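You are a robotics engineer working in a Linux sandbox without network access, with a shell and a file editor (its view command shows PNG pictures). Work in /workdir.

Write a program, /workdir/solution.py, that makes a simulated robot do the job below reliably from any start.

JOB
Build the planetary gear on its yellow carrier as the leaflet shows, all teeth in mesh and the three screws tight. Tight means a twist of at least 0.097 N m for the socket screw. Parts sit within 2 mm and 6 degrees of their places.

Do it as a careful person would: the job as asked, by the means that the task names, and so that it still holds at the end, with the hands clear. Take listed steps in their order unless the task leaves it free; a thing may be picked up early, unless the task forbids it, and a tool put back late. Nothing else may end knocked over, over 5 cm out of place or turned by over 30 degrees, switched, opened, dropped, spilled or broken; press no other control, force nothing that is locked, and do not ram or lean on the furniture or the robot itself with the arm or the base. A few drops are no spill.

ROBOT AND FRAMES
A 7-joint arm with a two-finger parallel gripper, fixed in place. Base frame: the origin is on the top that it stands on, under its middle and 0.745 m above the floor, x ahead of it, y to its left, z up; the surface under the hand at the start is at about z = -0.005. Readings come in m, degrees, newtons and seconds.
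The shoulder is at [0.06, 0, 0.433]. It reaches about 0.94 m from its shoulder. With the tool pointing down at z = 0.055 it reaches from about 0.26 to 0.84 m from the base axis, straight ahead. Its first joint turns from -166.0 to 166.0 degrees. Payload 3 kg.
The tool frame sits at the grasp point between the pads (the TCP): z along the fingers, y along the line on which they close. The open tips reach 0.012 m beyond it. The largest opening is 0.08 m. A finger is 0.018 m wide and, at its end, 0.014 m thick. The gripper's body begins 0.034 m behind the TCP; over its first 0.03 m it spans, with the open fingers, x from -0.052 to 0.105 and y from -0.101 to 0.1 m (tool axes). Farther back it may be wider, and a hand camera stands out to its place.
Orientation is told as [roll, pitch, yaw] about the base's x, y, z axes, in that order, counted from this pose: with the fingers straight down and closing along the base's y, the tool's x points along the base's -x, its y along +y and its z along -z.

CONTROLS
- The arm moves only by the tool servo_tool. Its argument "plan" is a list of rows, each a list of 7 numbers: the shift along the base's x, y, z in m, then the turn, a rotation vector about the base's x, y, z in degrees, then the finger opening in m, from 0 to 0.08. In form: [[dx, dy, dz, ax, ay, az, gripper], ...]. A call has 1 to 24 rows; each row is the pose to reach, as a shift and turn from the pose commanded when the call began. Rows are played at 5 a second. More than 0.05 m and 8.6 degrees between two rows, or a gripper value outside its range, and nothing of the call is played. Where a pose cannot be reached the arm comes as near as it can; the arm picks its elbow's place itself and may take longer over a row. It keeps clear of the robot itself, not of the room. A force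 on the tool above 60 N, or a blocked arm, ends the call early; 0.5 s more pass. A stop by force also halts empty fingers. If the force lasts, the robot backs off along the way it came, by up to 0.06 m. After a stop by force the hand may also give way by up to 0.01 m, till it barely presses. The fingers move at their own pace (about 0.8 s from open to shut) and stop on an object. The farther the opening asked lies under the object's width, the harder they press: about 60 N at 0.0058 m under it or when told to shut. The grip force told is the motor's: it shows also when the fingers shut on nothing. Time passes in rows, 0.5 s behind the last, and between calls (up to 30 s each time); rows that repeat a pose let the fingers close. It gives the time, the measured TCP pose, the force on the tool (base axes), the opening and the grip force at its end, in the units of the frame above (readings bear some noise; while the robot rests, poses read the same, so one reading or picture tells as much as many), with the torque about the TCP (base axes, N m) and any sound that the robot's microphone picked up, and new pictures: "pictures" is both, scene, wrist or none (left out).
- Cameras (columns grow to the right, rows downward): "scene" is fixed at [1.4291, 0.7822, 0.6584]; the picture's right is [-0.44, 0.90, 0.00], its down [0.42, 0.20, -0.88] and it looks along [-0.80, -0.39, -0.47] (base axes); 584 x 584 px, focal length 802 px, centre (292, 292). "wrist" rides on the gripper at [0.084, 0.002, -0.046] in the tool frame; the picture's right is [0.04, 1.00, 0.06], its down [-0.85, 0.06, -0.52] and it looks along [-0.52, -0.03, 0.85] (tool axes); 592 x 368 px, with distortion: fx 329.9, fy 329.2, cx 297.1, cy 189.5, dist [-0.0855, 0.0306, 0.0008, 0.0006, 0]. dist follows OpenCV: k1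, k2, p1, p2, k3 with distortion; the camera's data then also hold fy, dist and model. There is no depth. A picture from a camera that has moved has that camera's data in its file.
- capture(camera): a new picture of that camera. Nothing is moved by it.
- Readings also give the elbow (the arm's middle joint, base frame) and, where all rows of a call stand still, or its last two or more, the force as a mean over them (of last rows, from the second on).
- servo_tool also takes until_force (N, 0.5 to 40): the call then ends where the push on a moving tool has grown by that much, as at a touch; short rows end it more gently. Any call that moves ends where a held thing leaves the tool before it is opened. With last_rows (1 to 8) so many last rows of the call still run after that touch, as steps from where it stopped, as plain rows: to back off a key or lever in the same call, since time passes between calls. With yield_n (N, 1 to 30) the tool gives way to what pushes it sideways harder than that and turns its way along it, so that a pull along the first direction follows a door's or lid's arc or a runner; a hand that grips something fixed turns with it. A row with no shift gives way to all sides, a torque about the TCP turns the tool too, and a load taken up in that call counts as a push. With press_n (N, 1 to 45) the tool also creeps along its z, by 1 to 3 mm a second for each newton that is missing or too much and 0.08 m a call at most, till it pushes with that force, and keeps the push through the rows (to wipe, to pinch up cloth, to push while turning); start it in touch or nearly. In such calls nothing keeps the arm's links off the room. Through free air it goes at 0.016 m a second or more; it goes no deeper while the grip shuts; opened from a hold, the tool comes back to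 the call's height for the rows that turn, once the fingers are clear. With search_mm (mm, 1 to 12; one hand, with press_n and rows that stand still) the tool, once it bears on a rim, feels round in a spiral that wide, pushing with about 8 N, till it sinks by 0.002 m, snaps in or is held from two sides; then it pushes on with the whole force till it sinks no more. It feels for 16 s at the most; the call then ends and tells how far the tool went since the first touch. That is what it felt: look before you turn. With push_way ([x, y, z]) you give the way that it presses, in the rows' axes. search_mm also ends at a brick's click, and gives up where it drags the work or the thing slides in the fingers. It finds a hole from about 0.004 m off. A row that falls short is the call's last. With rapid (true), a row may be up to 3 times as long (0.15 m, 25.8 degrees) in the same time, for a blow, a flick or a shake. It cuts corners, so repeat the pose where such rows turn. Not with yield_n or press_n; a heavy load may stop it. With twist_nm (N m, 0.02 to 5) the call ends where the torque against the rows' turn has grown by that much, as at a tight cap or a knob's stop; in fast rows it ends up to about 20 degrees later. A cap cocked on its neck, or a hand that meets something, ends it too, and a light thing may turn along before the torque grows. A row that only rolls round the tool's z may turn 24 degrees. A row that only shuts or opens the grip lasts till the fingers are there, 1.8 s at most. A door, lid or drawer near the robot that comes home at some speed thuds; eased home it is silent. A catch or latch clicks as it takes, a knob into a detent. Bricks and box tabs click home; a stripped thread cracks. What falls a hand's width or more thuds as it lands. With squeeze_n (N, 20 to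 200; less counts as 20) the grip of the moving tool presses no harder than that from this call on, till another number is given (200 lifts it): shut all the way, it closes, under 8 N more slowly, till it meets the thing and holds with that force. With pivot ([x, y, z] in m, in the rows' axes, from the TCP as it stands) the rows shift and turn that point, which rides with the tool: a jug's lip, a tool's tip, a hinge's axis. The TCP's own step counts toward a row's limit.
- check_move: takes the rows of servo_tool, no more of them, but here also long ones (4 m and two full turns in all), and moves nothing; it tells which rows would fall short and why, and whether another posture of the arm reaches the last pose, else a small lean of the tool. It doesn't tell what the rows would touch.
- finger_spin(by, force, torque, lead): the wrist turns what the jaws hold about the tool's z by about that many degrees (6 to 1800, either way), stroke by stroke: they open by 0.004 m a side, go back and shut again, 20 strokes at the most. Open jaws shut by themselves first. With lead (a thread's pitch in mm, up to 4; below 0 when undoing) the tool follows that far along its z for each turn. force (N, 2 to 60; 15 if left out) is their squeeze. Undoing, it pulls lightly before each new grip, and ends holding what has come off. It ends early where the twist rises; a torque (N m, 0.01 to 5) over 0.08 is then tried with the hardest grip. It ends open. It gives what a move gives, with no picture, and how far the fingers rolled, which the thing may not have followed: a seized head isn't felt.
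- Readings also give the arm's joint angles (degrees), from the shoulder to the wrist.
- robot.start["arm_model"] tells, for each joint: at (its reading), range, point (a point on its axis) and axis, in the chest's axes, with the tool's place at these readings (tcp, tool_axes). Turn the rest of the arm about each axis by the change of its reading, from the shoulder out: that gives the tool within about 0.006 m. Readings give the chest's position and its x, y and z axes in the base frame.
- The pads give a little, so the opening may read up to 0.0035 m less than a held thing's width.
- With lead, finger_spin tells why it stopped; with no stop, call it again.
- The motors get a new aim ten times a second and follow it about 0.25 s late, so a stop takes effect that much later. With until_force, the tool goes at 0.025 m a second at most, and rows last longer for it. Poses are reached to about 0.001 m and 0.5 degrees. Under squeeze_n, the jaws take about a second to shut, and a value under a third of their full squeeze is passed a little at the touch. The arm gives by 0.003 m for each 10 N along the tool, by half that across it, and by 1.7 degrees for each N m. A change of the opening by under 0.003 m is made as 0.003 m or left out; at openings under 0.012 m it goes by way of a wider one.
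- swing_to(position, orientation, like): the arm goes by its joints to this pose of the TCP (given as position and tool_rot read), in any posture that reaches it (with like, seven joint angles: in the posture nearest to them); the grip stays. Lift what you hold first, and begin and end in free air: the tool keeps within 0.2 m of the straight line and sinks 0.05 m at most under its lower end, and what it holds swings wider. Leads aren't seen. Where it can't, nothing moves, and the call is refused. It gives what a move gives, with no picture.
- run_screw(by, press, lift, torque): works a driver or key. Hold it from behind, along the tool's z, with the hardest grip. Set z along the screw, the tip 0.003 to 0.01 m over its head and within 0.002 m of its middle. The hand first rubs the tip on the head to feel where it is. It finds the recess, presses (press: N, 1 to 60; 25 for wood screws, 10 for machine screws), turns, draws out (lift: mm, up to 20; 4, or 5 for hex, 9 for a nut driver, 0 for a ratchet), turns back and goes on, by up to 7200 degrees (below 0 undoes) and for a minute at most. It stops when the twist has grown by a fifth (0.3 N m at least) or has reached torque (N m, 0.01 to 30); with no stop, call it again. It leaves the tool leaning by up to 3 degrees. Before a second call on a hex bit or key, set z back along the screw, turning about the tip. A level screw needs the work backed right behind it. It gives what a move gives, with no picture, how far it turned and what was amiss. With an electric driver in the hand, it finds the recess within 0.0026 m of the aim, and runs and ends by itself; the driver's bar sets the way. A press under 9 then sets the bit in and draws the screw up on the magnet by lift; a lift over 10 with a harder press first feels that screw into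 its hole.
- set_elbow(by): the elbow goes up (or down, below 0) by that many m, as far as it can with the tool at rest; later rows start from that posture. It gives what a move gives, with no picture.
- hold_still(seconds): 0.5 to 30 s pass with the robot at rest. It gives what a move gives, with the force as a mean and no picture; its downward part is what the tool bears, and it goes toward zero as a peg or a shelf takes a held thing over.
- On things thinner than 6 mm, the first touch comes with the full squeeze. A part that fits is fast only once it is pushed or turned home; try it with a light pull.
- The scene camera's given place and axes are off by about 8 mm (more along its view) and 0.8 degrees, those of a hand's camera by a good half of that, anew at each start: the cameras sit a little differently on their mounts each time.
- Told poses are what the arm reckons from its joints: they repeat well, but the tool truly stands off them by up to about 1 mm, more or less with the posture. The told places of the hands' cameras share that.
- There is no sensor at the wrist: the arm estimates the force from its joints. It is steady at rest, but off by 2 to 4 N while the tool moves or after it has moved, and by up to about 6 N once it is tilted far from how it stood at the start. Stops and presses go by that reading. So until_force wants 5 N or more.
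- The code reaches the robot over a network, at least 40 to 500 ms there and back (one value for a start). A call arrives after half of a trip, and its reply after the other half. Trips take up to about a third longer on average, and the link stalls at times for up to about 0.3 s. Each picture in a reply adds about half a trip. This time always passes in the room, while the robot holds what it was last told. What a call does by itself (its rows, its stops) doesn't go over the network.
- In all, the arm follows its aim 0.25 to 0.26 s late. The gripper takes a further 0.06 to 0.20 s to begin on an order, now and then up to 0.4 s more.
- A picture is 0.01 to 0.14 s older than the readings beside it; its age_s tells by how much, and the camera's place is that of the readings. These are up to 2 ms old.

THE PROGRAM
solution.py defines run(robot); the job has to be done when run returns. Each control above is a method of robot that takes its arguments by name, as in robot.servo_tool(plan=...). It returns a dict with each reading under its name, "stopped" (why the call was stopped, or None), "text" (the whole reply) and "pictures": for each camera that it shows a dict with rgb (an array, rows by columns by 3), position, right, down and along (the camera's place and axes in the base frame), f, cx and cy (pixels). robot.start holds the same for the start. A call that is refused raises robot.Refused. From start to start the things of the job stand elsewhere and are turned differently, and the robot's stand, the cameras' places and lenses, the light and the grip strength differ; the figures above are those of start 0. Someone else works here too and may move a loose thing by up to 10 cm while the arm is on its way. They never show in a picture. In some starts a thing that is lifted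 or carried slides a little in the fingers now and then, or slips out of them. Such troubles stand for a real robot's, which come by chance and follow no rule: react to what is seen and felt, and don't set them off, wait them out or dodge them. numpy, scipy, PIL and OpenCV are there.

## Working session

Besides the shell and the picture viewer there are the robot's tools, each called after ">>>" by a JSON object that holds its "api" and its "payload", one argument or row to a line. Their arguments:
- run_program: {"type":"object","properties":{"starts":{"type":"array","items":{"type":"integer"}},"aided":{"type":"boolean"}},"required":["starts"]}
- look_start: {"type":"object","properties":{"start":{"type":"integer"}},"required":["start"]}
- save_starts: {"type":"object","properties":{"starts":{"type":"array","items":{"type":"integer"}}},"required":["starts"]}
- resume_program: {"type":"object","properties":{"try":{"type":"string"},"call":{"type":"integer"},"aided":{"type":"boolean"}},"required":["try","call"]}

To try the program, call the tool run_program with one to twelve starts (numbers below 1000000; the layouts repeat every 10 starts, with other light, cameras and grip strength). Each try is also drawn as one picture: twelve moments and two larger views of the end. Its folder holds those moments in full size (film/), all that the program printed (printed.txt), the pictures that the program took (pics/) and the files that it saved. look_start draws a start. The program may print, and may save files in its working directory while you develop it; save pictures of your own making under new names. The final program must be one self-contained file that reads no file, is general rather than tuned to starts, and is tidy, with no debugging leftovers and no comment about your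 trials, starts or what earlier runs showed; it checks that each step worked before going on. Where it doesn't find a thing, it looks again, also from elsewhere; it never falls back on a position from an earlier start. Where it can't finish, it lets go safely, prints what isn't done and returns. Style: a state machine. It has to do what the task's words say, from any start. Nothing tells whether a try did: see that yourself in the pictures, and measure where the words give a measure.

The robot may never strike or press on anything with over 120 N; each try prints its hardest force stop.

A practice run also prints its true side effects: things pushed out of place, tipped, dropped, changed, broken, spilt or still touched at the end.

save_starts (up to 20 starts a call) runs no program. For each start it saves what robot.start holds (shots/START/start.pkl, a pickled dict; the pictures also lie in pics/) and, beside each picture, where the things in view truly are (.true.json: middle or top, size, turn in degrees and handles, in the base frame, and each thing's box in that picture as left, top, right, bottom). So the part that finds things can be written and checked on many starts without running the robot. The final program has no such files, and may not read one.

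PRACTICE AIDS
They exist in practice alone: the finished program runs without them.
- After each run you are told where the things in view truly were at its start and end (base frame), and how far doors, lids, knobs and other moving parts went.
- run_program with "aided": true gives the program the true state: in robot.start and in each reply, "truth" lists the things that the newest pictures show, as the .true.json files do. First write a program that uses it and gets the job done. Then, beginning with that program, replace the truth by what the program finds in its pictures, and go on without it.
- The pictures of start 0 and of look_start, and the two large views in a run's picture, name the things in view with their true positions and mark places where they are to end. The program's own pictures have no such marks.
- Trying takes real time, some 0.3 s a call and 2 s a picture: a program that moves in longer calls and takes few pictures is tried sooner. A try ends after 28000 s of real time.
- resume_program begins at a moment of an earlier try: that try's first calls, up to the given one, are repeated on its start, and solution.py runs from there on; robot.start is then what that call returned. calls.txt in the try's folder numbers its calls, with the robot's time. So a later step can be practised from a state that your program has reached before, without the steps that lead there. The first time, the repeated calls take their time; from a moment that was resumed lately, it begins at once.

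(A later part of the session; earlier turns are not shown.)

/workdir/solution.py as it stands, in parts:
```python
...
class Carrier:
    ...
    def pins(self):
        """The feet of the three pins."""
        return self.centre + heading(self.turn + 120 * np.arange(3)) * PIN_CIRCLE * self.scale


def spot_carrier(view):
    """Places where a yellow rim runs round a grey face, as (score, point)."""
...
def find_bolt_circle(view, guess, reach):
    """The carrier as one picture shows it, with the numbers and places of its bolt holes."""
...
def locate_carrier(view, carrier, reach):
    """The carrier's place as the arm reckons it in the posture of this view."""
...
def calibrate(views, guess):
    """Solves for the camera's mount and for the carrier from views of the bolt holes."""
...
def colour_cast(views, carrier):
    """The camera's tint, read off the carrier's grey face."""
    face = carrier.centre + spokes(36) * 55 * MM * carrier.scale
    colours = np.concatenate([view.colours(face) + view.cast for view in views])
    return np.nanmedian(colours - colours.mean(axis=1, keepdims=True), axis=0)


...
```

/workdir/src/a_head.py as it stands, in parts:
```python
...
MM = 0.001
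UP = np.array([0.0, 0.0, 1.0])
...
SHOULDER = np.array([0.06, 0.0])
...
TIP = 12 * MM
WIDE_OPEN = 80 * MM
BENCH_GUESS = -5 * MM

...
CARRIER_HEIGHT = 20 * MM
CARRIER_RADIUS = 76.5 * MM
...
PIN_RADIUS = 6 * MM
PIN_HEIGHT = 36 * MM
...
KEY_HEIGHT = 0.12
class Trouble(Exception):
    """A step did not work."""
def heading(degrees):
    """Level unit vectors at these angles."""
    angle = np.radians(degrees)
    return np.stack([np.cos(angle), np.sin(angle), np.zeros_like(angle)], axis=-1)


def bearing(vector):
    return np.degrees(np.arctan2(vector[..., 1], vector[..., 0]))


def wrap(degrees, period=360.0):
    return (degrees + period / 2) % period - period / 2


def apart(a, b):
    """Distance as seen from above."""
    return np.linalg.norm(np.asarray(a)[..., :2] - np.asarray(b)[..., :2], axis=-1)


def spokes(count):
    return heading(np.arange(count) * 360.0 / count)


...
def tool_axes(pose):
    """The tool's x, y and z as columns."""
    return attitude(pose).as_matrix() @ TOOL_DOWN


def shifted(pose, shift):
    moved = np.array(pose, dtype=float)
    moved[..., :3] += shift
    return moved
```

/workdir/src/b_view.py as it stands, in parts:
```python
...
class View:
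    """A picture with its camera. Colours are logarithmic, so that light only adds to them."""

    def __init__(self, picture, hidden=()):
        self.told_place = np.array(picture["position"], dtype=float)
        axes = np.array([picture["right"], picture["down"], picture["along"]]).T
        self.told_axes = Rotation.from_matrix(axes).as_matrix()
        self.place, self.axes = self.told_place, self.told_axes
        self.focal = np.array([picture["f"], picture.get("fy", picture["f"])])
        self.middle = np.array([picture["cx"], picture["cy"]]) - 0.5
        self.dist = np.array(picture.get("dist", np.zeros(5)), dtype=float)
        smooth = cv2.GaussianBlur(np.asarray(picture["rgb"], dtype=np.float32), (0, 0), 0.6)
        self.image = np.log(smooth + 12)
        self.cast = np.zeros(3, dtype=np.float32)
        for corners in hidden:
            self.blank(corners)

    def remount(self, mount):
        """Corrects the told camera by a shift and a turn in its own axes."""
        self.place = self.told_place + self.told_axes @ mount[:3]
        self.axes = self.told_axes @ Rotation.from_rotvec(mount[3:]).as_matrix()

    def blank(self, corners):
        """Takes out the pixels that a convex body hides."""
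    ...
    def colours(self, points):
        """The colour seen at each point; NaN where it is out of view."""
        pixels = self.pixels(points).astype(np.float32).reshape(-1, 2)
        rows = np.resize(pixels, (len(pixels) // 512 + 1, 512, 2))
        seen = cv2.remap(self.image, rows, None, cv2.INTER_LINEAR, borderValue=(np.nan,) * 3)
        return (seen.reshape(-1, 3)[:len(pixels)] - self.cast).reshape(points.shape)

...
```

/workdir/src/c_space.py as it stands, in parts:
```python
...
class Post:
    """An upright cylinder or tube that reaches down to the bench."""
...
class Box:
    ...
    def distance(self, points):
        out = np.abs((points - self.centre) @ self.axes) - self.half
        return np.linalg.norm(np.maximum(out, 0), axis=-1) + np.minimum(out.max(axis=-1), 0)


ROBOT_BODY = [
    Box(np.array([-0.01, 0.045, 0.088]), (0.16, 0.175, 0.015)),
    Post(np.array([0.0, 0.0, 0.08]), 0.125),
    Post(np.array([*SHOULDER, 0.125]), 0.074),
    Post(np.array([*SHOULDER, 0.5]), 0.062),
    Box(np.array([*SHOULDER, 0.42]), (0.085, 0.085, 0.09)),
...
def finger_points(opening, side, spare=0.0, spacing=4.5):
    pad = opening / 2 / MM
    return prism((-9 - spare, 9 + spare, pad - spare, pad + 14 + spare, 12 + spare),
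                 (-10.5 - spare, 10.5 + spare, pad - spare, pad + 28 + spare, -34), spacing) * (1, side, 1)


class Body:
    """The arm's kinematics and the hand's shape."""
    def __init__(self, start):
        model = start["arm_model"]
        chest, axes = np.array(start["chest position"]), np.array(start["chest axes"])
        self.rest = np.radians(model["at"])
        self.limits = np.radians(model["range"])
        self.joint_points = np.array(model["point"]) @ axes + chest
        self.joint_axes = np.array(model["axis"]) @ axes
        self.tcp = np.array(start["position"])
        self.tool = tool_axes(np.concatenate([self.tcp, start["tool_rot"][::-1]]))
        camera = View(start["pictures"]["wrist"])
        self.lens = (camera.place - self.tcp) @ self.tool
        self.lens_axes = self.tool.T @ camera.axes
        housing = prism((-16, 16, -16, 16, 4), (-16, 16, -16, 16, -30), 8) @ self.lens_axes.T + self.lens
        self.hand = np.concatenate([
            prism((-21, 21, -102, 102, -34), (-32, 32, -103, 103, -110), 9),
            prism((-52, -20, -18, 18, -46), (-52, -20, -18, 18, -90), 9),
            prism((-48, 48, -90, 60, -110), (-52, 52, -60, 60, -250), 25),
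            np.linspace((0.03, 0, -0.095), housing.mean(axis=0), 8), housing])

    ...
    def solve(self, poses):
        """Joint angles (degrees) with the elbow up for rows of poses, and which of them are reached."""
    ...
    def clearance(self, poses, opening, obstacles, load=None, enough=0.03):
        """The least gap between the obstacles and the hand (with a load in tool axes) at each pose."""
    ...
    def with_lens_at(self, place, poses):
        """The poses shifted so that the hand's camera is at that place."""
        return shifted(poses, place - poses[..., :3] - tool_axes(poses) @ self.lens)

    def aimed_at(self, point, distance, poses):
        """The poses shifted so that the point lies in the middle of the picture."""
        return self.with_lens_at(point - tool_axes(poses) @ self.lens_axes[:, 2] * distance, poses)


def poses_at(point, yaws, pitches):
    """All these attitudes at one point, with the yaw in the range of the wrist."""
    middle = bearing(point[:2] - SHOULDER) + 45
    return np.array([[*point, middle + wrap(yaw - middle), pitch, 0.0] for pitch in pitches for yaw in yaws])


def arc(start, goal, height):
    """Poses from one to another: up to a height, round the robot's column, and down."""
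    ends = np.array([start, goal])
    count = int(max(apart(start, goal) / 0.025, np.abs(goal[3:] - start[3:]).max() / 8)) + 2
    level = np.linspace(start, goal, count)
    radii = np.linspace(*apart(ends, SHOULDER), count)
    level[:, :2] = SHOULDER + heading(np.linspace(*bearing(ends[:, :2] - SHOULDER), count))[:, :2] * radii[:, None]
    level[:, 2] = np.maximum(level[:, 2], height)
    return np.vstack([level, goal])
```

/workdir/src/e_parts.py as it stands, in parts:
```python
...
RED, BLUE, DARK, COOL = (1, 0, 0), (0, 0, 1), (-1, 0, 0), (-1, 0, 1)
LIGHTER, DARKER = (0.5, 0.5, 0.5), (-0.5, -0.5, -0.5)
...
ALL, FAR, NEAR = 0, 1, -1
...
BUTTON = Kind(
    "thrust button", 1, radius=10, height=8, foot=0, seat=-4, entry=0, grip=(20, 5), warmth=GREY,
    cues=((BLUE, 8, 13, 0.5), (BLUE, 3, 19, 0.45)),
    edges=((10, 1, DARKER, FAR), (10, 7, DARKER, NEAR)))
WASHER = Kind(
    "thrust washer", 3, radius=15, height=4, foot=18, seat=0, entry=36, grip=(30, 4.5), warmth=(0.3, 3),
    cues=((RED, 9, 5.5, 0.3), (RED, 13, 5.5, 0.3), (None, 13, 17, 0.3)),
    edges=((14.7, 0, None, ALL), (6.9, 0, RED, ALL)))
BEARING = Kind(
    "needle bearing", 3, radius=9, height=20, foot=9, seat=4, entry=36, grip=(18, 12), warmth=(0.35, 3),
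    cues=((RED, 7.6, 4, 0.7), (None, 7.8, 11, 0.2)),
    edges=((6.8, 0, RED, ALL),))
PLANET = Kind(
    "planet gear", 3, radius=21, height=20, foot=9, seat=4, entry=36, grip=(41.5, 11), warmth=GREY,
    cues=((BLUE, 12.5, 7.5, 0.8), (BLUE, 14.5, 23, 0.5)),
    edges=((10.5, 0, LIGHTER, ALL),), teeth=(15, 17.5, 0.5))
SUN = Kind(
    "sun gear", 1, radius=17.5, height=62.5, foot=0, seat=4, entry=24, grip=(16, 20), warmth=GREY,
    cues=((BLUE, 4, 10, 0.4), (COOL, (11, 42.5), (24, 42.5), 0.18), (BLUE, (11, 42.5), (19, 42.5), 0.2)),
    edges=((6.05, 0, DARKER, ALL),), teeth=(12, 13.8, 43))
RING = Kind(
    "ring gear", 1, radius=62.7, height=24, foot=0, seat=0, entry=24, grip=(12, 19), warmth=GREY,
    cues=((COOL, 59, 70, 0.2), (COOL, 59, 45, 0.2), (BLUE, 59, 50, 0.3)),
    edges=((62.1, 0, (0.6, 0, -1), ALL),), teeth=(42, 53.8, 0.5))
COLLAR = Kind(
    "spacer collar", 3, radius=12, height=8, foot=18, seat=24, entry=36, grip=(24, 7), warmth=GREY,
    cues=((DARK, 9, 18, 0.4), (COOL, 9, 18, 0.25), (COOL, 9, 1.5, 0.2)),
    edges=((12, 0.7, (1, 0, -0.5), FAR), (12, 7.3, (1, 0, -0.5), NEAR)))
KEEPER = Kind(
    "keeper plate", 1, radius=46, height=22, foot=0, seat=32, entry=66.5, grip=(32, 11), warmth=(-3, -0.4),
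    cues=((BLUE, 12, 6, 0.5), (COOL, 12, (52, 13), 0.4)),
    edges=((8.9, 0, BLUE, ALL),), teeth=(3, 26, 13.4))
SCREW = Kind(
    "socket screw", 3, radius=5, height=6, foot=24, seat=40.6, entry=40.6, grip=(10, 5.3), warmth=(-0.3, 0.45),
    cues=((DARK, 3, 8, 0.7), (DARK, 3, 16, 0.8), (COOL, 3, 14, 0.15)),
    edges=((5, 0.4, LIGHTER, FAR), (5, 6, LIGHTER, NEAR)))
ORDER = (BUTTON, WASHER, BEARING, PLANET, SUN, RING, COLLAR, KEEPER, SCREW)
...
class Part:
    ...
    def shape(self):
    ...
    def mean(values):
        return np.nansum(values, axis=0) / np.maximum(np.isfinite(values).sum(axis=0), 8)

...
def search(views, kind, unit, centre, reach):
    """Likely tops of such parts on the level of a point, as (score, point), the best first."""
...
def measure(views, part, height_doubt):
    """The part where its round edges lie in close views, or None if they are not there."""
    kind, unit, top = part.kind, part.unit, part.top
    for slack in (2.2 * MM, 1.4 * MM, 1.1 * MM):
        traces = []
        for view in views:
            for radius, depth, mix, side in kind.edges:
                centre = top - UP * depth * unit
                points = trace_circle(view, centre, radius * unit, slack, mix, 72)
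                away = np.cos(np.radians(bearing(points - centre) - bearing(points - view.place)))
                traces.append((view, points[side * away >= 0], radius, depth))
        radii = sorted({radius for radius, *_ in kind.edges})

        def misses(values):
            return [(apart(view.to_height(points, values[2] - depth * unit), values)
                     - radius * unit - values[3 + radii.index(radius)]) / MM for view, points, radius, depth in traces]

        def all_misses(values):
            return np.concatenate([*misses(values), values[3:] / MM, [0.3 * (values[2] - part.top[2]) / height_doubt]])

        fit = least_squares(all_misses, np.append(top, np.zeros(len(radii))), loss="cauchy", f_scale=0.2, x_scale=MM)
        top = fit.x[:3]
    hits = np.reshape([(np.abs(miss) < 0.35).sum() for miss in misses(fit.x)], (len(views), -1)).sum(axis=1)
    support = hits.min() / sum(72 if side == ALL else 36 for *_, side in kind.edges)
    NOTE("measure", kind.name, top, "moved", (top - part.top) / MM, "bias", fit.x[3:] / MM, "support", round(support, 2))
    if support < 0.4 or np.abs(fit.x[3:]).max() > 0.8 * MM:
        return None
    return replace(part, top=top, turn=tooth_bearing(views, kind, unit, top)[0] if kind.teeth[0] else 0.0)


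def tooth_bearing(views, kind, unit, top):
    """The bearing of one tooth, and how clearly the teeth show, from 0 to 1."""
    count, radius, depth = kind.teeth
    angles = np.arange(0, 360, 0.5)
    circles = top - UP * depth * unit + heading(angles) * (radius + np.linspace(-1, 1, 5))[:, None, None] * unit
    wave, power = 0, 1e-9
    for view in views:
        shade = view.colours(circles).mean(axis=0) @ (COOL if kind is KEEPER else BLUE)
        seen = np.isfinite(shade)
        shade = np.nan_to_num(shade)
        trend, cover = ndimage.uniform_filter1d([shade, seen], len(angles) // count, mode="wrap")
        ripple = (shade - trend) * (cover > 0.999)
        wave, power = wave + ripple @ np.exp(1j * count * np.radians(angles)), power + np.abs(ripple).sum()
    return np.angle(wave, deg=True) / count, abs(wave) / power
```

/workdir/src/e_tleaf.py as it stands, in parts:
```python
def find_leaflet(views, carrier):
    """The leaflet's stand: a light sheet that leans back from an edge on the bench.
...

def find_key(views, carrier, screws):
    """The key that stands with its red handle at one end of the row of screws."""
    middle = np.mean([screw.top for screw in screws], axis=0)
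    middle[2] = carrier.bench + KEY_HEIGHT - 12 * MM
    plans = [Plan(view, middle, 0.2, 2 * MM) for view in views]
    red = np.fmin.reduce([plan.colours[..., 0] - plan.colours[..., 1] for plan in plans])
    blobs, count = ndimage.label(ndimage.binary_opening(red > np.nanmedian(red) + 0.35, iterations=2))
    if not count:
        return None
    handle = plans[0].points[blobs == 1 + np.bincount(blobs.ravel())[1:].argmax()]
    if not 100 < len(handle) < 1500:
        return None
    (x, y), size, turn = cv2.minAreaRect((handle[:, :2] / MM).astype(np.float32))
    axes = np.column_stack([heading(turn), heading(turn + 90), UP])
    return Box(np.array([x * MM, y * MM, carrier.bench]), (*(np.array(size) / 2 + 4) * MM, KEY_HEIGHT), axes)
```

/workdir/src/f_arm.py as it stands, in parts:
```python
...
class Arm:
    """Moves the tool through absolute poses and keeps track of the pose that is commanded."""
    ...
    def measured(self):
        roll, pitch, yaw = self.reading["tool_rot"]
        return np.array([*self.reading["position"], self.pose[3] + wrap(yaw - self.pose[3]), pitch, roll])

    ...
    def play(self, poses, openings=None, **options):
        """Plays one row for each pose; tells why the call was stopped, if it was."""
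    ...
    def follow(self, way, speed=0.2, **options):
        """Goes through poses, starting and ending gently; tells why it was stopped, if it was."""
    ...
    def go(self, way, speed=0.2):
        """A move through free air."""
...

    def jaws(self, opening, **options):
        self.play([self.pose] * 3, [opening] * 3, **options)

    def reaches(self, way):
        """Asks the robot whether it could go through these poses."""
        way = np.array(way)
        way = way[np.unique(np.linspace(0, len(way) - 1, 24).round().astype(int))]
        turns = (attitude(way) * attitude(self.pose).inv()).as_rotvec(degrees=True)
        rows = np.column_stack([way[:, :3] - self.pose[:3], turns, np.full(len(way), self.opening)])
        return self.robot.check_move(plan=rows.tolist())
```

View /workdir/v/m.png

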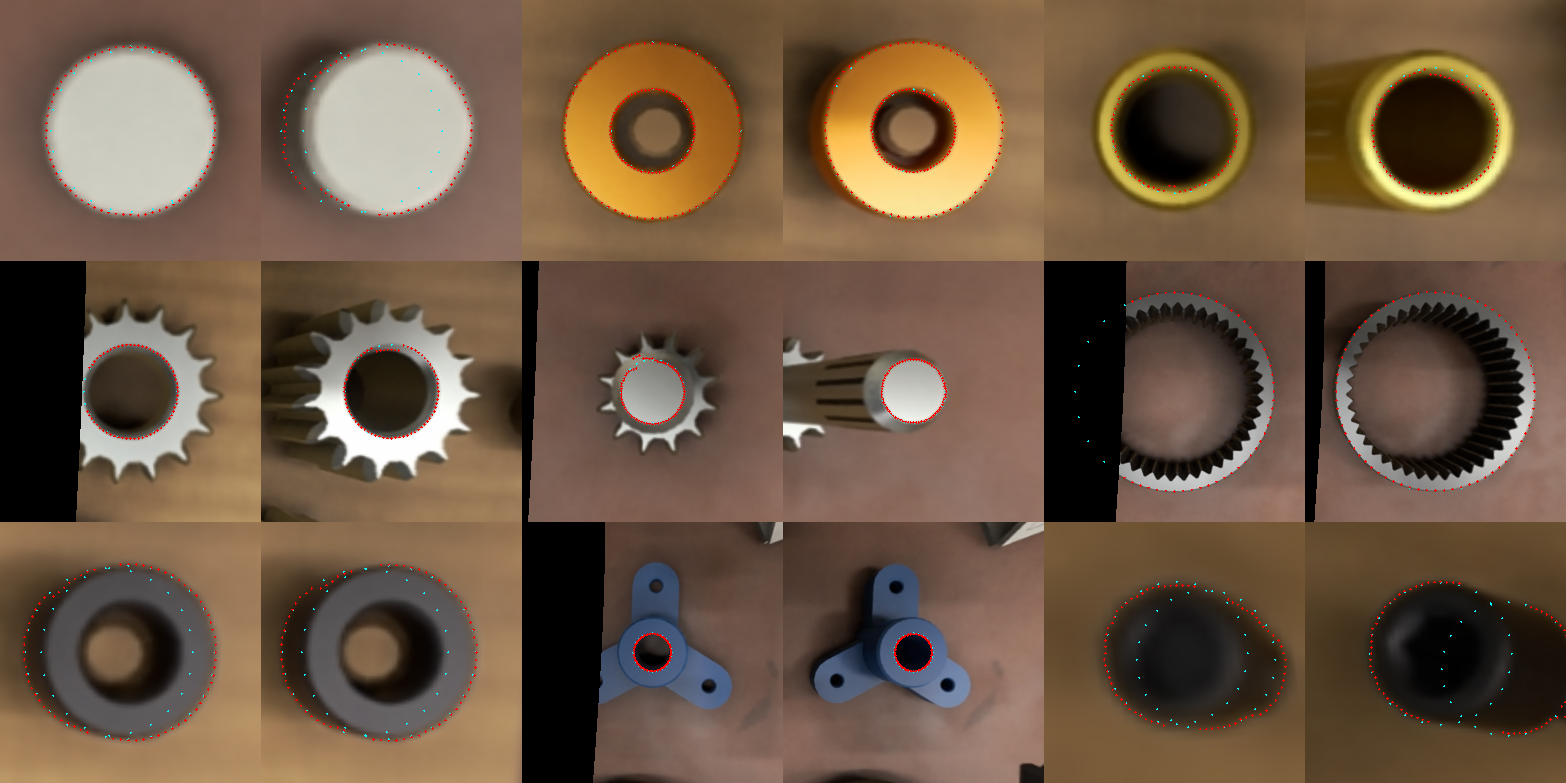

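```bash
cd /workdir && python3 - <<'EOF'
s=open('src/e_parts.py').read()
s=s.replace("edges=((10, 1, DARKER, FAR), (10, 7, DARKER, NEAR)))","edges=((9.9, 0.7, DARKER, ALL),))")
s=s.replace("edges=((5, 0.4, LIGHTER, FAR), (5, 6, LIGHTER, NEAR)))","edges=((5, 0.4, LIGHTER, FAR),))")
s=s.replace("edges=((8.9, 0, BLUE, ALL),), teeth=(3, 26, 13.4))","edges=((8.6, 0, BLUE, ALL),), teeth=(3, 34, 13.4))")
s=s.replace("height=6, foot=24, seat=40.6, entry=40.6","height=26, foot=3.5, seat=27, entry=40.6")
s=s.replace('''    return replace(part, top=top, turn=tooth_bearing(views, kind, unit, top)[0] if kind.teeth[0] else 0.0)
''','''    turn, clarity = (arm_bearing if kind is KEEPER else tooth_bearing)(views, kind, unit, top)
    NOTE("   turn", turn, clarity)
    return replace(part, top=top, turn=turn) if clarity > 0.3 else None


def arm_bearing(views, kind, unit, top):
    """The bearing of one of the keeper's screw holes, and how clearly the three show, from 0 to 1."""
    _, radius, depth = kind.teeth
    angles = np.arange(0, 120, 0.2)
    holes = top - UP * depth * unit + heading(angles + [[0], [120], [240]]) * radius * unit
    inner, outer = (holes + spokes(16)[:, None, None] * size * unit for size in (2.9, 4.5))
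    contrast = np.concatenate([(view.colours(outer) - view.colours(inner))[..., 2] for view in views])
    score = ndimage.gaussian_filter1d(np.nan_to_num(contrast).mean(axis=(0, 1)), 3, mode="wrap")
    return angles[score.argmax()], min(score.max() / 0.5, 1)
''')
s=s.replace('''    count, radius, depth = kind.teeth
    angles = np.arange(0, 360, 0.5)''','''    count, radius, depth = kind.teeth
    if not count:
        return 0.0, 1.0
    angles = np.arange(0, 360, 0.5)''')
open('src/e_parts.py','w').write(s)

s=open('src/f_arm.py').read()
s=s.replace("        return self.robot.check_move(plan=rows.tolist())","""        return not self.robot.check_move(plan=rows.tolist()).get("would fall short")

    def swing(self, goal, joints):
        \"\"\"Goes by the joints into the posture nearest to these angles.\"\"\"
        turn = [goal[5], goal[4], wrap(goal[3])]
        self.reading = self.robot.swing_to(position=goal[:3].tolist(), orientation=turn, like=joints.tolist())
        self.pose = goal
        if self.reading["stopped"]:
            self.pose = self.measured
            raise Trouble("a swing was stopped")""")
open('src/f_arm.py','w').write(s)
s=open('src/c_space.py').read()
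s=s.replace('''    return np.vstack([level, goal])''','''    return np.vstack([line(start, level[0]), level[1:], line(level[-1], goal)])''')
s=s.replace('''def arc(start''','''def line(start, goal):
    return np.linspace(start, goal, int(np.linalg.norm(goal[:3] - start[:3]) / 0.015) + 2)


def arc(start''')
s=s.replace("apart(start, goal) / 0.025","apart(start, goal) / 0.015")
open('src/c_space.py','w').write(s)
EOF
cat > src/g_bench.py <<'EOF'


# ---------------------------------------------------------------------------- the work place

@dataclass(frozen=True)
class Hold:
    """How the hand stands to an upright part that it grips."""
    pitch: float
    twist: float  # the tool's yaw less the bearing of a tooth

    def poses(self, part, floor=-np.inf):
        """The poses that hold the part so, one for each tooth, with the tips above a floor."""
        count = part.kind.teeth[0] or 60
        poses = poses_at(part.top, part.turn + self.twist + np.arange(count) * 360 / count, [self.pitch])
        lean = np.radians(abs(self.pitch))
        tips = max(part.top[2] - part.kind.grip[1] * part.unit, floor)
        poses[:, 2] = tips + TIP * np.cos(lean) + PAD_HALF * np.sin(lean)
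        if part.kind is RING:
            poses[:, :3] += heading(poses[:, 3] - self.twist) * (RING.radius - RING.grip[0] / 2) * part.unit
        return poses


class Bench:
    """What is known of the work place, and the ways to move and to look in it."""

    def __init__(self, robot):
        self.robot = robot
        self.arm = Arm(robot)
        self.body = Body(robot.start)
        self.mount = np.zeros(6)
        self.cast = np.zeros(3, dtype=np.float32)
        self.carrier = None
        self.leaflet = None
        self.key = None
        self.loose = []
        self.fitted = []  # (kind, number of its pin)
        self.load = None  # the outline of the part in the hand, in tool axes

    @property
    def unit(self):
        return self.carrier.scale * MM

    def seat(self, kind, number):
        """The part as it is to sit. Teeth mesh if every planet points a tooth away from the sun."""
        foot = self.carrier.centre if kind.central else self.carrier.pins()[number]
        turn = self.carrier.turn + 120 * number + (180 / RING.teeth[0] if kind is RING else 0)
        return Part(kind, foot + UP * (kind.seat + kind.height) * self.unit, self.unit, turn)

    def wanted(self, kind):
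        return [number for number in range(kind.count) if (kind, number) not in self.fitted]

    def obstacles(self, without=None):
        things = ROBOT_BODY + [thing for thing in (self.leaflet, self.key) if thing]
        if self.carrier:
            centre, scale = self.carrier.centre, self.carrier.scale
            things += [Post(np.append(centre[:2], self.carrier.bench), 2.0), Post(centre, CARRIER_RADIUS * scale)]
            things += [Post(pin + UP * PIN_HEIGHT * scale, PIN_RADIUS * scale) for pin in self.carrier.pins()]
            parts = [self.seat(*place) for place in self.fitted] + self.loose
            things += [post for part in parts if part is not without for post in part.shape()]
        return things

    def strain(self, poses):
        return self.body.strain(poses, [thing for thing in (self.leaflet, self.key) if thing])

    def gaps(self, poses):
        return self.body.clearance(poses, self.arm.width, self.obstacles(), self.load)

    def easiest(self, poses, cost, margin=0.012):
        """The pose with the least cost and strain among those that are free, or None."""
        cost = cost + self.strain(poses) + np.abs(poses[:, 3] - self.arm.pose[3]) / 300
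        cost[self.gaps(poses) < margin] = np.inf
        return poses[cost.argmin()] if np.isfinite(cost.min()) else None

    def travel(self, goal):
        """Goes to a pose on the lowest way that keeps clear of everything."""
        start = self.arm.pose
        for height in np.arange(min(start[2], goal[2]), max(start[2], goal[2], SURVEY_HEIGHT) + 0.08, 0.02):
            way = arc(start, goal, height)
            gaps = self.gaps(way)
            needs = [gaps[end] + 0.15 * apart(way, way[end]) - 1.5 * MM for end in (0, -1)]
            if np.all(gaps >= np.minimum(np.minimum(*needs), 0.02)) and self.arm.reaches(way):
                self.arm.go(way, 0.22 if self.load is None else 0.16)
                return
        NOTE("swing", start, goal)
        over = [shifted(pose, UP * max(0, SURVEY_HEIGHT + 0.06 - pose[2])) for pose in (start, goal)]
        for way in (line(start, over[0]), line(goal, over[1])):
            gaps = self.gaps(way)
            if gaps.min() < min(gaps[0], 0.01) - 1.5 * MM:
                raise Trouble("no free way is found")
        self.arm.go([over[0]])
        self.arm.swing(over[1], self.body.solve(over[1][None])[0][0])
        self.arm.go([goal])

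    def snap(self):
        """A picture from the hand, without the fingers and the leaflet."""
        view = View(self.robot.capture(camera="wrist")["pictures"]["wrist"])
        self.correct(view)
        pose = self.arm.measured
        for side in (1, -1):
            view.blank(finger_points(self.arm.width, side, 1.5) @ tool_axes(pose).T + pose[:3])
        return view

    def correct(self, view):
        view.remount(self.mount)
        view.cast = self.cast
        if self.leaflet:
            view.blank(self.leaflet.lattice())
            view.blank(ROBOT_BODY[0].lattice())

    def look_down_at(self, spot, distance, lowest=-np.inf):
        """A picture of a spot from as steeply above as the arm allows, or None."""
        poses = self.body.aimed_at(spot, distance, poses_at(spot, range(0, 360, 15), range(0, 61, 10)))
        slant = np.degrees(np.arccos(-(tool_axes(poses) @ self.body.lens_axes[:, 2])[:, 2]))
        pose = self.easiest(poses, (slant / 20) ** 2 + np.where(poses[:, 2] < lowest, np.inf, 0), 0.025)
        if pose is None:
            return None
        self.travel(pose)
        return self.snap()

    def overview(self, turn, distance):
        """Pictures from high up, of the carrier and all round it."""
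        centre = self.carrier.centre
        spots = centre + heading(bearing(centre[:2] - SHOULDER) + turn + 60 * np.arange(6)) * distance
        views = [self.look_down_at(spot, 0.42, SURVEY_HEIGHT) for spot in spots]
        return [view for view in views if view]

    def take_stock(self, views, feet=()):
        """Finds the parts that are still to be fitted; tells whether all are there."""
        self.loose, carrier, unit = [], self.carrier, self.unit
        for kind in (RING, KEEPER, PLANET, BUTTON, COLLAR, SCREW, WASHER, BEARING, SUN):
            count, found = len(self.wanted(kind)), []
            for foot in {kind.foot, *feet} if count else ():
                level = np.append(carrier.centre[:2], carrier.bench + foot * MM + kind.height * unit)
                found += search(views, kind, unit, level, 0.55)
            for score, top in sorted(found, key=lambda peak: -peak[0]):
                taken = [Post(carrier.centre, CARRIER_RADIUS * carrier.scale)] + [self.key] * bool(self.key)
                taken += [Post(part.top, part.kind.radius * unit) for part in self.loose]
                ground = np.append(top[:2], carrier.bench)
                if count and all(thing.distance(ground) > 0.3 * kind.radius * unit for thing in taken):
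                    NOTE("stock", kind.name, top, round(score, 2))
                    self.loose.append(Part(kind, top, unit))
                    count -= 1
        return len(self.loose) == sum(len(self.wanted(kind)) for kind in ORDER)

    def look_at_carrier(self, pose):
        """Finds the carrier anew, with the hand turned as in that pose; gives the picture."""
        sides = [(0.115, 0, 0.17), (0.115, 20, 0.17), (0.115, -20, 0.17), (0.09, 0, 0.2), (0.16, 0, 0.27)]
        for out, side, height in sides:
            lean = np.arctan2(out, height) - np.radians(pose[4])
            lens = self.carrier.centre + np.hypot(out, height) * (UP * np.cos(lean) - heading(pose[3]) * np.sin(lean))
            lens = lens + heading(pose[3] + 90) * side * 4 * MM
            stand = self.easiest(self.body.with_lens_at(lens, pose[None]), 0)
            if stand is None:
                continue
            self.travel(stand)
            view = self.snap()
            carrier = locate_carrier(view, self.carrier, 0.02)
            NOTE("carrier", out, side, carrier and ((carrier.centre - self.carrier.centre) / MM, carrier.turn - self.carrier.turn))
            if carrier:
                self.carrier = replace(carrier, centre=np.append(carrier.centre[:2], self.carrier.centre[2]))
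                return view
        raise Trouble("the carrier is not where it was")
EOF
cat > src/h_job.py <<'EOF'


# ---------------------------------------------------------------------------- the job

def backed_off(poses, distance):
    return shifted(poses, -tool_axes(poses)[..., 2] * distance)


class Job:
    """The states of the job. Each does one step, checks it and returns the next state."""

    def __init__(self, robot):
        self.robot = robot
        self.bench = Bench(robot)
        self.arm, self.body = self.bench.arm, self.bench.body
        self.views = []
        self.kind = self.number = self.part = self.hold = self.pick = None
        self.tight = set()
        self.setbacks = 0

    # ---- getting to know the bench

    def find_carrier(self):
        bench = self.bench
        spots = [spot for picture in self.robot.start["pictures"].values() for spot in spot_carrier(View(picture))]
        spots = [spot for _, spot in sorted(spots, key=lambda peak: -peak[0])]
        spots += list(heading(np.array([0, 35, -35, 70, -70])) * 0.5 + UP * (BENCH_GUESS + CARRIER_HEIGHT))
        for spot in spots:
            view = bench.look_down_at(spot, 0.39, SURVEY_HEIGHT)
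            for _, centre in spot_carrier(view) if view else ():
                found = find_bolt_circle(view, Carrier(centre), 0.03)
                if found:
                    bench.carrier = found[0]
                    self.views = [view] + bench.overview(30, 0.3)
                    bench.leaflet = find_leaflet(self.views, bench.carrier)
                    return self.calibrate_camera
        raise Trouble("the carrier is not found")

    def calibrate_camera(self):
        bench, views = self.bench, []
        centre = bench.carrier.centre
        stands = ((-80, 0, 0.22), (0, 0, 0.19), (0, 35, 0.2), (0, 15, 0.3),
                  (90, 0, 0.2), (180, 0, 0.2), (180, 20, 0.2), (90, 30, 0.2))
        for yaw, pitch, distance in stands:
            yaws = bearing(centre[:2] - SHOULDER) + yaw + np.array([0, -20, 20])
            poses = self.body.aimed_at(centre, distance, poses_at(centre, yaws, [pitch, pitch - 10, pitch + 10]))
            pose = bench.easiest(poses, np.array([0, 1, 1, 1, 2, 2, 1, 2, 2]) / 2, 0.029)
            if pose is not None:
                bench.travel(pose)
                views.append(bench.snap())
        bench.mount, bench.carrier = calibrate(views, bench.carrier)
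        bench.cast = colour_cast(views, bench.carrier)
        NOTE("calibrated", bench.mount, bench.carrier, bench.cast)
        bench.leaflet = None
        for view in self.views:
            bench.correct(view)
        bench.leaflet = find_leaflet(self.views, bench.carrier)
        for view in self.views:
            bench.correct(view)
        return self.find_parts

    def find_parts(self):
        bench, close = self.bench, []
        for turn, distance, feet in ((30, 0.3, ()), (0, 0.36, (0,)), (15, 0.16, (0, 9))):
            if feet or not self.views:
                self.views += bench.overview(turn, distance)
            bench.take_stock(self.views, feet)
            for part in sorted(bench.loose, key=lambda part: apart(part.top, self.arm.pose)):
                if all(apart(part.top, spot) > 0.075 for spot in close):
                    near = [other.top for other in bench.loose if apart(other.top, part.top) < 0.09]
                    close.append(np.mean(near, axis=0))
                    view = bench.look_down_at(close[-1], 0.27, bench.carrier.bench + KEY_HEIGHT + 0.05)
                    self.views += [view] * bool(view)
            screws = [part for part in bench.loose if part.kind is SCREW]
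            bench.key = screws and find_key(self.views, bench.carrier, screws[0].top) or bench.key
            NOTE("key", bench.key, "leaflet", bench.leaflet)
            if bench.take_stock(self.views, feet):
                break
        self.views = []
        return self.choose_part

    # ---- one part after the other

    def choose_part(self):
        bench = self.bench
        self.kind = next((kind for kind in ORDER if bench.wanted(kind)), None)
        if self.kind is None:
            return self.stand_clear
        self.number = bench.wanted(self.kind)[0]
        parts = [part for part in bench.loose if part.kind is self.kind]
        NOTE("=====", self.kind.name, self.number)
        if not parts:
            raise Trouble(f"no {self.kind.name} is found")
        plans = [(*self.plan_grasp(part), part) for part in parts]
        cost, self.hold, self.pick, self.part = min(plans, key=lambda plan: plan[0])
        NOTE("plan", cost, self.hold, self.pick)
        if not np.isfinite(cost):
            raise Trouble(f"no way to grip a {self.kind.name} is found")
        return self.look_at_part

    def opening(self, spare):
        return self.kind.grip[0] * self.bench.unit + 2 * spare

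    def lift(self):
        """How far the part has to rise to come off its peg or out of its hole."""
        return 22 * MM if self.kind is SCREW else 16 * MM

    def viewing_distance(self):
        return 0.055 + 1.2 * self.kind.radius * MM

    def plan_grasp(self, part):
        """The best way to take the part and to put it in, as (cost, hold, pose)."""
        bench, kind = self.bench, part.kind
        obstacles = bench.obstacles(without=part)
        twists = {PLANET: (90, -90), RING: (90, -90), KEEPER: range(0, 120, 15)}.get(kind, (0,))
        best = (np.inf, None, None)
        for pitch in (0, 12, 24, 32, 38, 44, 50, 56):
            if pitch / 15 > best[0]:
                break
            for twist in twists:
                hold = Hold(pitch, twist)
                poses = hold.poses(part, bench.carrier.bench + 1.2 * MM)
                raised, viewing = shifted(poses, UP * self.lift()), backed_off(poses, self.viewing_distance())
                gaps = np.min([self.body.clearance(stand, self.opening(3.5 * MM), obstacles[:-1] if False else obstacles)
                               for stand in (shifted(poses, UP * 2 * MM), raised, viewing)], axis=0)
                cost = pitch / 15 + bench.strain(poses) + np.abs(poses[:, 3] - self.arm.pose[3]) / 300
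                cost += np.where(gaps > 1.5 * MM, 5 * MM / np.maximum(gaps, MM), np.inf)
                if cost.min() < best[0]:
                    cost += self.plan_fitting(hold)[0]
                    best = min(best, (cost.min(), hold, poses[cost.argmin()]), key=lambda plan: plan[0])
        return best

    def plan_fitting(self, hold):
        """The best pose to let go of the part in its seat, as (cost, pose, how far above the seat)."""
        bench, kind = self.bench, self.kind
        seated = hold.poses(bench.seat(kind, self.number))
        strain = bench.strain(seated) + np.abs(seated[:, 3] - self.arm.pose[3]) / 300
        best = (np.inf, None, None)
        for rise in np.array([0, 1, 2, 4, 7, 10] if kind is RING else [0, 1, 2]) * MM:
            poses = shifted(seated, UP * rise)
            gaps = self.body.clearance(poses, self.opening(2 * MM), bench.obstacles(without=self.part))
            sides = self.body.clearance(shifted(poses, UP * 5 * MM), self.opening(2 * MM), bench.obstacles(without=self.part))
            cost = strain + rise / (2 * MM) + np.where(gaps > 0.4 * MM, 3 * MM / np.maximum(sides, MM / 2), np.inf)
            best = min(best, (cost.min(), poses[cost.argmin()], rise), key=lambda plan: plan[0])
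        return best

    def look_at_part(self):
        bench, part = self.bench, self.part
        distance = self.viewing_distance()
        front = backed_off(self.pick, distance)
        shifts = np.array([(-0.35, side, -0.15) for side in (0.3, -0.3)] + [(0, side, -0.15) for side in (0.45, -0.45)])
        aside = bench.easiest(shifted([front] * 4, shifts * (distance + 0.046) @ tool_axes(front).T),
                              np.array([0, 0, 1, 1]), 0.008)
        views = []
        for pose in (backed_off(front, 0.05) if aside is None else aside, front):
            bench.travel(pose)
            views.append(bench.snap())
        peaks = [peak for rise in (-2.5, 0, 2.5)
                 for peak in search(views, part.kind, bench.unit, part.top + UP * rise * MM, 0.015)]
        found = peaks and measure(views, replace(part, top=max(peaks, key=lambda peak: peak[0])[1]), 2 * MM)
        if not found:
            raise Trouble(f"the {part.kind.name} is not where it was")
        part.top, part.turn = found.top, found.turn
        seen_from = self.pick
        cost, self.hold, self.pick = self.plan_grasp(part)
        NOTE("replan", cost, self.hold, self.pick)
        if not np.isfinite(cost):
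            raise Trouble(f"no way to grip the {part.kind.name} is found")
        return self.grasp if np.abs(self.pick - seen_from)[3:].max() < 31 else self.look_at_part

    def grasp(self):
        arm, bench, part = self.arm, self.bench, self.part
        arm.opening = self.opening(3.5 * MM)
        arm.go([backed_off(self.pick, 0.045), shifted(self.pick, UP * (part.kind.grip[1] + 5) * MM)], 0.1)
        if arm.follow([self.pick], 0.025, until_force=7):
            raise Trouble(f"the fingers met something at the {part.kind.name}")
        arm.settle(self.pick)
        arm.jaws(0, squeeze_n=200 if part.kind is RING else 40)
        NOTE("grasped", arm.width / bench.unit, (arm.measured - self.pick) * [1000, 1000, 1000, 1, 1, 1], arm.force)
        if not self.holds():
            raise Trouble(f"the {part.kind.name} is not in the fingers")
        self.pick = arm.measured
        bench.loose.remove(part)
        rims = part.top + spokes(12) * part.kind.radius * part.unit
        bench.load = (np.vstack([rims, rims - UP * part.kind.height * part.unit]) - self.pick[:3]) @ tool_axes(self.pick)
        raised = shifted(arm.pose, UP * self.lift())
        arm.go([raised], 0.03)
        arm.go([backed_off(raised, 0.04)], 0.1)
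        return self.carry

    def holds(self):
        return -3.6 * MM < self.arm.width - self.opening(0) < 1.5 * MM

    def seated_pose(self, yaw):
        """The pose near that yaw that has the part, as it was gripped, in its seat."""
        seat, count = self.bench.seat(self.kind, self.number), self.kind.teeth[0]
        turn = yaw - self.pick[3]
        if count:
            turn += wrap(seat.turn - self.part.turn - turn, 360 / count)
        lever = Rotation.from_euler("z", turn, degrees=True).apply(self.pick[:3] - self.part.top)
        return np.array([*(seat.top + lever), self.pick[3] + turn, *self.pick[4:]])

    def carry(self):
        cost, self.put, self.rise = self.plan_fitting(self.hold)
        NOTE("fitting", cost, self.put, self.rise)
        self.bench.look_at_carrier(self.put)
        self.put = self.seated_pose(self.put[3])
        highest = max(post.top[2] for post in self.bench.obstacles()
                      if isinstance(post, Post) and apart(post.top, self.bench.carrier.centre) < CARRIER_RADIUS)
        self.over = highest - self.bench.carrier.centre[2] - self.kind.seat * self.bench.unit + 6 * MM
        self.bench.travel(shifted(self.put, UP * (self.over + 6 * MM)))
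        if not self.holds():
            raise Trouble(f"the {self.kind.name} has slipped out")
        return self.insert

    def insert(self):
        arm, kind, unit = self.arm, self.kind, self.bench.unit
        mouth = shifted(self.put, UP * ((kind.entry - kind.seat) * unit + 3.5 * MM))
        arm.go([mouth], 0.05)
        arm.settle(mouth)
        goal = arm.pose.copy()
        goal[2] = self.put[2] + self.rise - 1.5 * MM
        stopped = arm.follow([goal], 0.02, until_force=7)
        short = arm.measured[2] - self.put[2] - self.rise
        NOTE("inserted", stopped, (arm.measured - self.put) * [1000, 1000, 1000, 1, 1, 1], arm.force)
        if short > 2 * MM:
            arm.play([arm.pose] * 2, press_n=9, search_mm=3, push_way=[0, 0, -1])
            arm.pose = arm.measured
            NOTE("searched", arm.reading["text"], (arm.measured - self.put) * [1000, 1000, 1000, 1, 1, 1])
            if arm.measured[2] - self.put[2] - self.rise > 2 * MM:
                raise Trouble(f"the {kind.name} does not go in")
        return self.release

    def release(self):
        arm, bench = self.arm, self.bench
        arm.jaws(self.opening(2 * MM))
        bench.load = None
        arm.go([shifted(arm.pose, UP * (self.put[2] + self.over - arm.pose[2]))], 0.06)
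        bench.fitted.append((self.kind, self.number))
        arm.opening = WIDE_OPEN
        bench.look_at_carrier(self.put)
        self.setbacks = 0
        return self.tighten if self.kind is SCREW else self.choose_part

    # ---- the screws

    def tighten(self):
        arm, bench = self.arm, self.bench
        spare, sweep = 2.5 * MM, 32

        def stands():
            head = bench.carrier.pins()[self.number] + UP * (SCREW.entry * bench.unit + TIP + 1.0 * MM)
            return poses_at(head, bench.carrier.turn + 120 * self.number + np.array([0, 180]), [0])

        def turned(pose, angles):
            return pose + np.outer(angles, [0, 0, 0, 1, 0, 0])

        costs = [bench.strain(turned(pose, [-sweep, 0, sweep])).max() for pose in stands()]
        side = np.argmin(costs)
        bench.look_at_carrier(stands()[side])
        middle = stands()[side]
        arm.opening = self.opening(spare)
        bench.travel(shifted(middle, UP * 0.035))
        if arm.follow([middle], 0.025, until_force=7):
            NOTE("touch", (arm.measured - middle) * 1000)
        arm.settle(middle)
        middle = arm.pose
        firm = 0
        for stroke in range(50):
            back = np.linspace(arm.pose, turned(middle, [sweep])[0], 4)[1:]
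            rows = np.vstack([back, turned(middle, np.array([3, 3, 1, -1, -3, -3, -3]) * sweep / 3)])
            arm.play(rows, [arm.opening] * 4 + [0] * 6, squeeze_n=200)
            wound, width, off = arm.reading["wrist_torque"][2], arm.width, arm.measured - arm.pose
            arm.play([arm.pose], [self.opening(spare)])
            twist = wound - arm.reading["wrist_torque"][2]
            NOTE("stroke", stroke, round(twist, 3), wound, width, off * [1000, 1000, 1000, 1, 1, 1])
            firm = firm + 1 if twist > 0.1 else 0
            if firm == 4:
                break
        arm.go([middle, shifted(middle, UP * 0.04)], 0.06)
        return self.choose_part

    # ---- the end

    def stand_clear(self):
        self.arm.go([shifted(self.arm.pose, UP * 0.08)])
        return None


def run(robot):
    job = Job(robot)
    state = job.find_carrier
    while state:
        state = state()
EOF
python3 - <<'EOF'
s=open('/workdir/src/a_head.py').read()
s=s.replace("WIDE_OPEN = 80 * MM\n","PAD_HALF = 8.5 * MM\nWIDE_OPEN = 80 * MM\nSURVEY_HEIGHT = 0.3\n")
open('/workdir/src/a_head.py','w').write(s)
s=open('/workdir/src/c_space.py').read()
s=s.replace('''np.minimum(out.max(axis=-1), 0)
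''','''np.minimum(out.max(axis=-1), 0)

    def lattice(self):
        ticks = np.array(np.meshgrid(*[np.linspace(-1, 1, 11)] * 3)).reshape(3, -1).T
        return self.centre + ticks * self.half @ self.axes.T
''')
open('/workdir/src/c_space.py','w').write(s)
s=open('/workdir/src/e_tleaf.py').read()
s=s.replace("def find_key(views, carrier, screws)","def find_key(views, carrier, screw)").replace('''    middle = np.mean([screw.top for screw in screws], axis=0)
    middle[2] = carrier.bench + KEY_HEIGHT - 12 * MM
''','''    middle = np.append(screw[:2], carrier.bench + KEY_HEIGHT - 12 * MM)
''')
open('/workdir/src/e_tleaf.py','w').write(s)
s=open('/workdir/src/f_arm.py').read()
s=s.replace('''    def jaws(self''','''    def settle(self, goal):
        """Takes out what the joints' friction leaves between the tool and its goal."""
        for _ in range(3):
            off = goal[:3] - self.measured[:3]
            if np.abs(off * (1, 1, 0.6)).max() < 0.25 * MM:
                break
            self.play([shifted(self.pose, np.clip(0.7 * off, -MM, MM))])

    def jaws(self''')
open('/workdir/src/f_arm.py','w').write(s)
s=open('/workdir/src/b_view.py').read()
s=s.replace("def __init__(self, picture, hidden=()):","def __init__(self, picture):").replace('''        for corners in hidden:
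            self.blank(corners)
''','')
open('/workdir/src/b_view.py','w').write(s)
EOF
cat > dev/spy.py <<'EOF'


_run = run
def run(robot):
    import pickle, time, traceback
    log = []
    class Spy:
        start = robot.start
        Refused = robot.Refused
        def __getattr__(self, name):
            def call(**kw):
                r = getattr(robot, name)(**kw)
                st = [f.name for f in traceback.extract_stack()[:-1]]
                log.append((name, kw, r, st[len(st) - 1 - st[::-1].index('run'):], _state() if name == 'capture' else {}))
                TAG['n'] = len(log)
                if r.get('stopped') or r.get('sound') or r.get('heard'): NOTE('   !', name, st[-4:], r.get('stopped'), r.get('sound'), r.get('heard'))
                return r
            return call
    try:
        _run(Spy())
    except BaseException:
        NOTE(traceback.format_exc())
        raise
    finally:
        for e in log:
            for p in e[2]['pictures'].values():
                p['rgb'] = cv2.imencode('.png', p['rgb'])[1]
        pickle.dump((robot.start, log), open('log.pkl', 'wb'))
        NOTE('cpu', round(time.process_time()))
TAG = {'n': 0}
_init = Job.__init__
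def _keep(self, robot):
    _init(self, robot); TAG['job'] = self
Job.__init__ = _keep
def _state():
    j = TAG['job']; b = j.bench; c = b.carrier
    pp = lambda p: p and (p.kind.name, p.top.copy(), p.unit, p.turn)
    bb = lambda x: x and (x.centre, x.half, x.axes)
    return dict(mount=b.mount, cast=b.cast, carrier=c and (c.centre, c.turn, c.scale), kind=j.kind and j.kind.name, number=j.number,
                part=pp(j.part), pose=j.arm.measured, width=j.arm.width, fitted=[(k.name, n) for k, n in b.fitted],
                loose=[pp(p) for p in b.loose], leaflet=bb(b.leaflet), key=bb(b.key), pick=j.pick, tight=set(j.tight))
def NOTE(*a):
    with open('notes.txt', 'a') as f: print(TAG['n'], *a, file=f)
np.set_printoptions(precision=4, suppress=True, linewidth=170, legacy='1.25')
EOF
cat > build.sh <<'EOF'
#!/bin/bash
# build.sh dev [extra files] | final
cd /workdir
if [ "$1" = final ]; then cat src/*.py | grep -v '^ *NOTE(' > solution.py
else shift; cat src/*.py "$@" dev/spy.py > solution.py; fi
python3 -c "import ast;ast.parse(open('solution.py').read())"; wc -l solution.py
EOF
chmod +x build.sh; ./build.sh dev; git add -A >/dev/null; git commit -qm wip
```

```text
1363 solution.pybash: git: command not found
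bash: git: command not found
```

>>> {"api": "run_program", "payload": {
  "starts": [0],
  "aided": true
}}

```text
start 0: the program crashed; ended at 147 s after 89 calls; force stops 0; side effects: none; picture: runs/007_start0/film.png
truly, at the start (base frame, m): thrust washer middle [0.55, 0.44, 0.015], turned 29.0 degrees; thrust washer middle [0.555, 0.387, 0.015], turned -167.0 degrees; thrust washer middle [0.56, 0.333, 0.015], turned 165.0 degrees; needle bearing middle [0.615, 0.455, 0.014], turned 150.0 degrees; needle bearing middle [0.617, 0.409, 0.014], turned 81.0 degrees; needle bearing middle [0.624, 0.326, 0.014], turned -177.0 degrees; planet gear middle [0.661, 0.454, 0.014], turned -62.0 degrees; planet gear middle [0.68, 0.4, 0.014], turned -21.0 degrees; planet gear middle [0.667, 0.338, 0.014], turned 127.0 degrees; spacer collar middle [0.736, 0.46, 0.017], turned -174.0 degrees; spacer collar middle [0.742, 0.406, 0.017], turned -89.0 degrees; spacer collar middle [0.747, 0.353, 0.017], turned 156.0 degrees; thrust button middle [0.577, 0.196, -0.001], turned -170.0 degrees; sun gear middle [0.663, 0.203, 0.028], turned 165.0 degrees; ring gear middle [0.216, 0.34, 0.008], turned -161.0 degrees; keeper plate middle [0.226, 0.187, 0.007], turned -178.0 degrees
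truly, at the end (base frame, m): thrust washer middle [0.55, 0.44, 0.015], turned 29.0 degrees; thrust washer middle [0.555, 0.387, 0.015], turned -167.0 degrees; thrust washer middle [0.56, 0.333, 0.015], turned 165.0 degrees; needle bearing middle [0.615, 0.455, 0.014], turned 150.0 degrees; needle bearing middle [0.617, 0.409, 0.014], turned 81.0 degrees; needle bearing middle [0.624, 0.326, 0.014], turned -177.0 degrees; planet gear middle [0.661, 0.454, 0.014], turned -62.0 degrees; planet gear middle [0.68, 0.4, 0.014], turned -21.0 degrees; planet gear middle [0.667, 0.338, 0.014], turned 127.0 degrees; spacer collar middle [0.736, 0.46, 0.017], turned -174.0 degrees; spacer collar middle [0.742, 0.406, 0.017], turned -89.0 degrees; spacer collar middle [0.747, 0.353, 0.017], turned 156.0 degrees; thrust button middle [0.576, 0.196, -0.001], turned -170.0 degrees; sun gear middle [0.663, 0.203, 0.028], turned 165.0 degrees; ring gear middle [0.216, 0.34, 0.008], turned -161.0 degrees; keeper plate middle [0.226, 0.187, 0.007], turned -178.0 degrees
Traceback (most recent call last):
  File "solution.py", line 1339, in run
    _run(Spy())
    ~~~~^^^^^^^
  File "solution.py", line 1319, in run
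    state = state()
  File "solution.py", line 1213, in grasp
    arm.go([backed_off(raised, 0.04)], 0.1)
    ~~~~~~^^^^^^^^^^^^^^^^^^^^^^^^^^^^^^^^^
  File "solution.py", line 831, in go
    raise Trouble(f"a move was stopped ({stopped})")
<run_path>.Trouble: a move was stopped (stopped in row 3: the held thing left the tool; the commanded pose is now the measured one)
```

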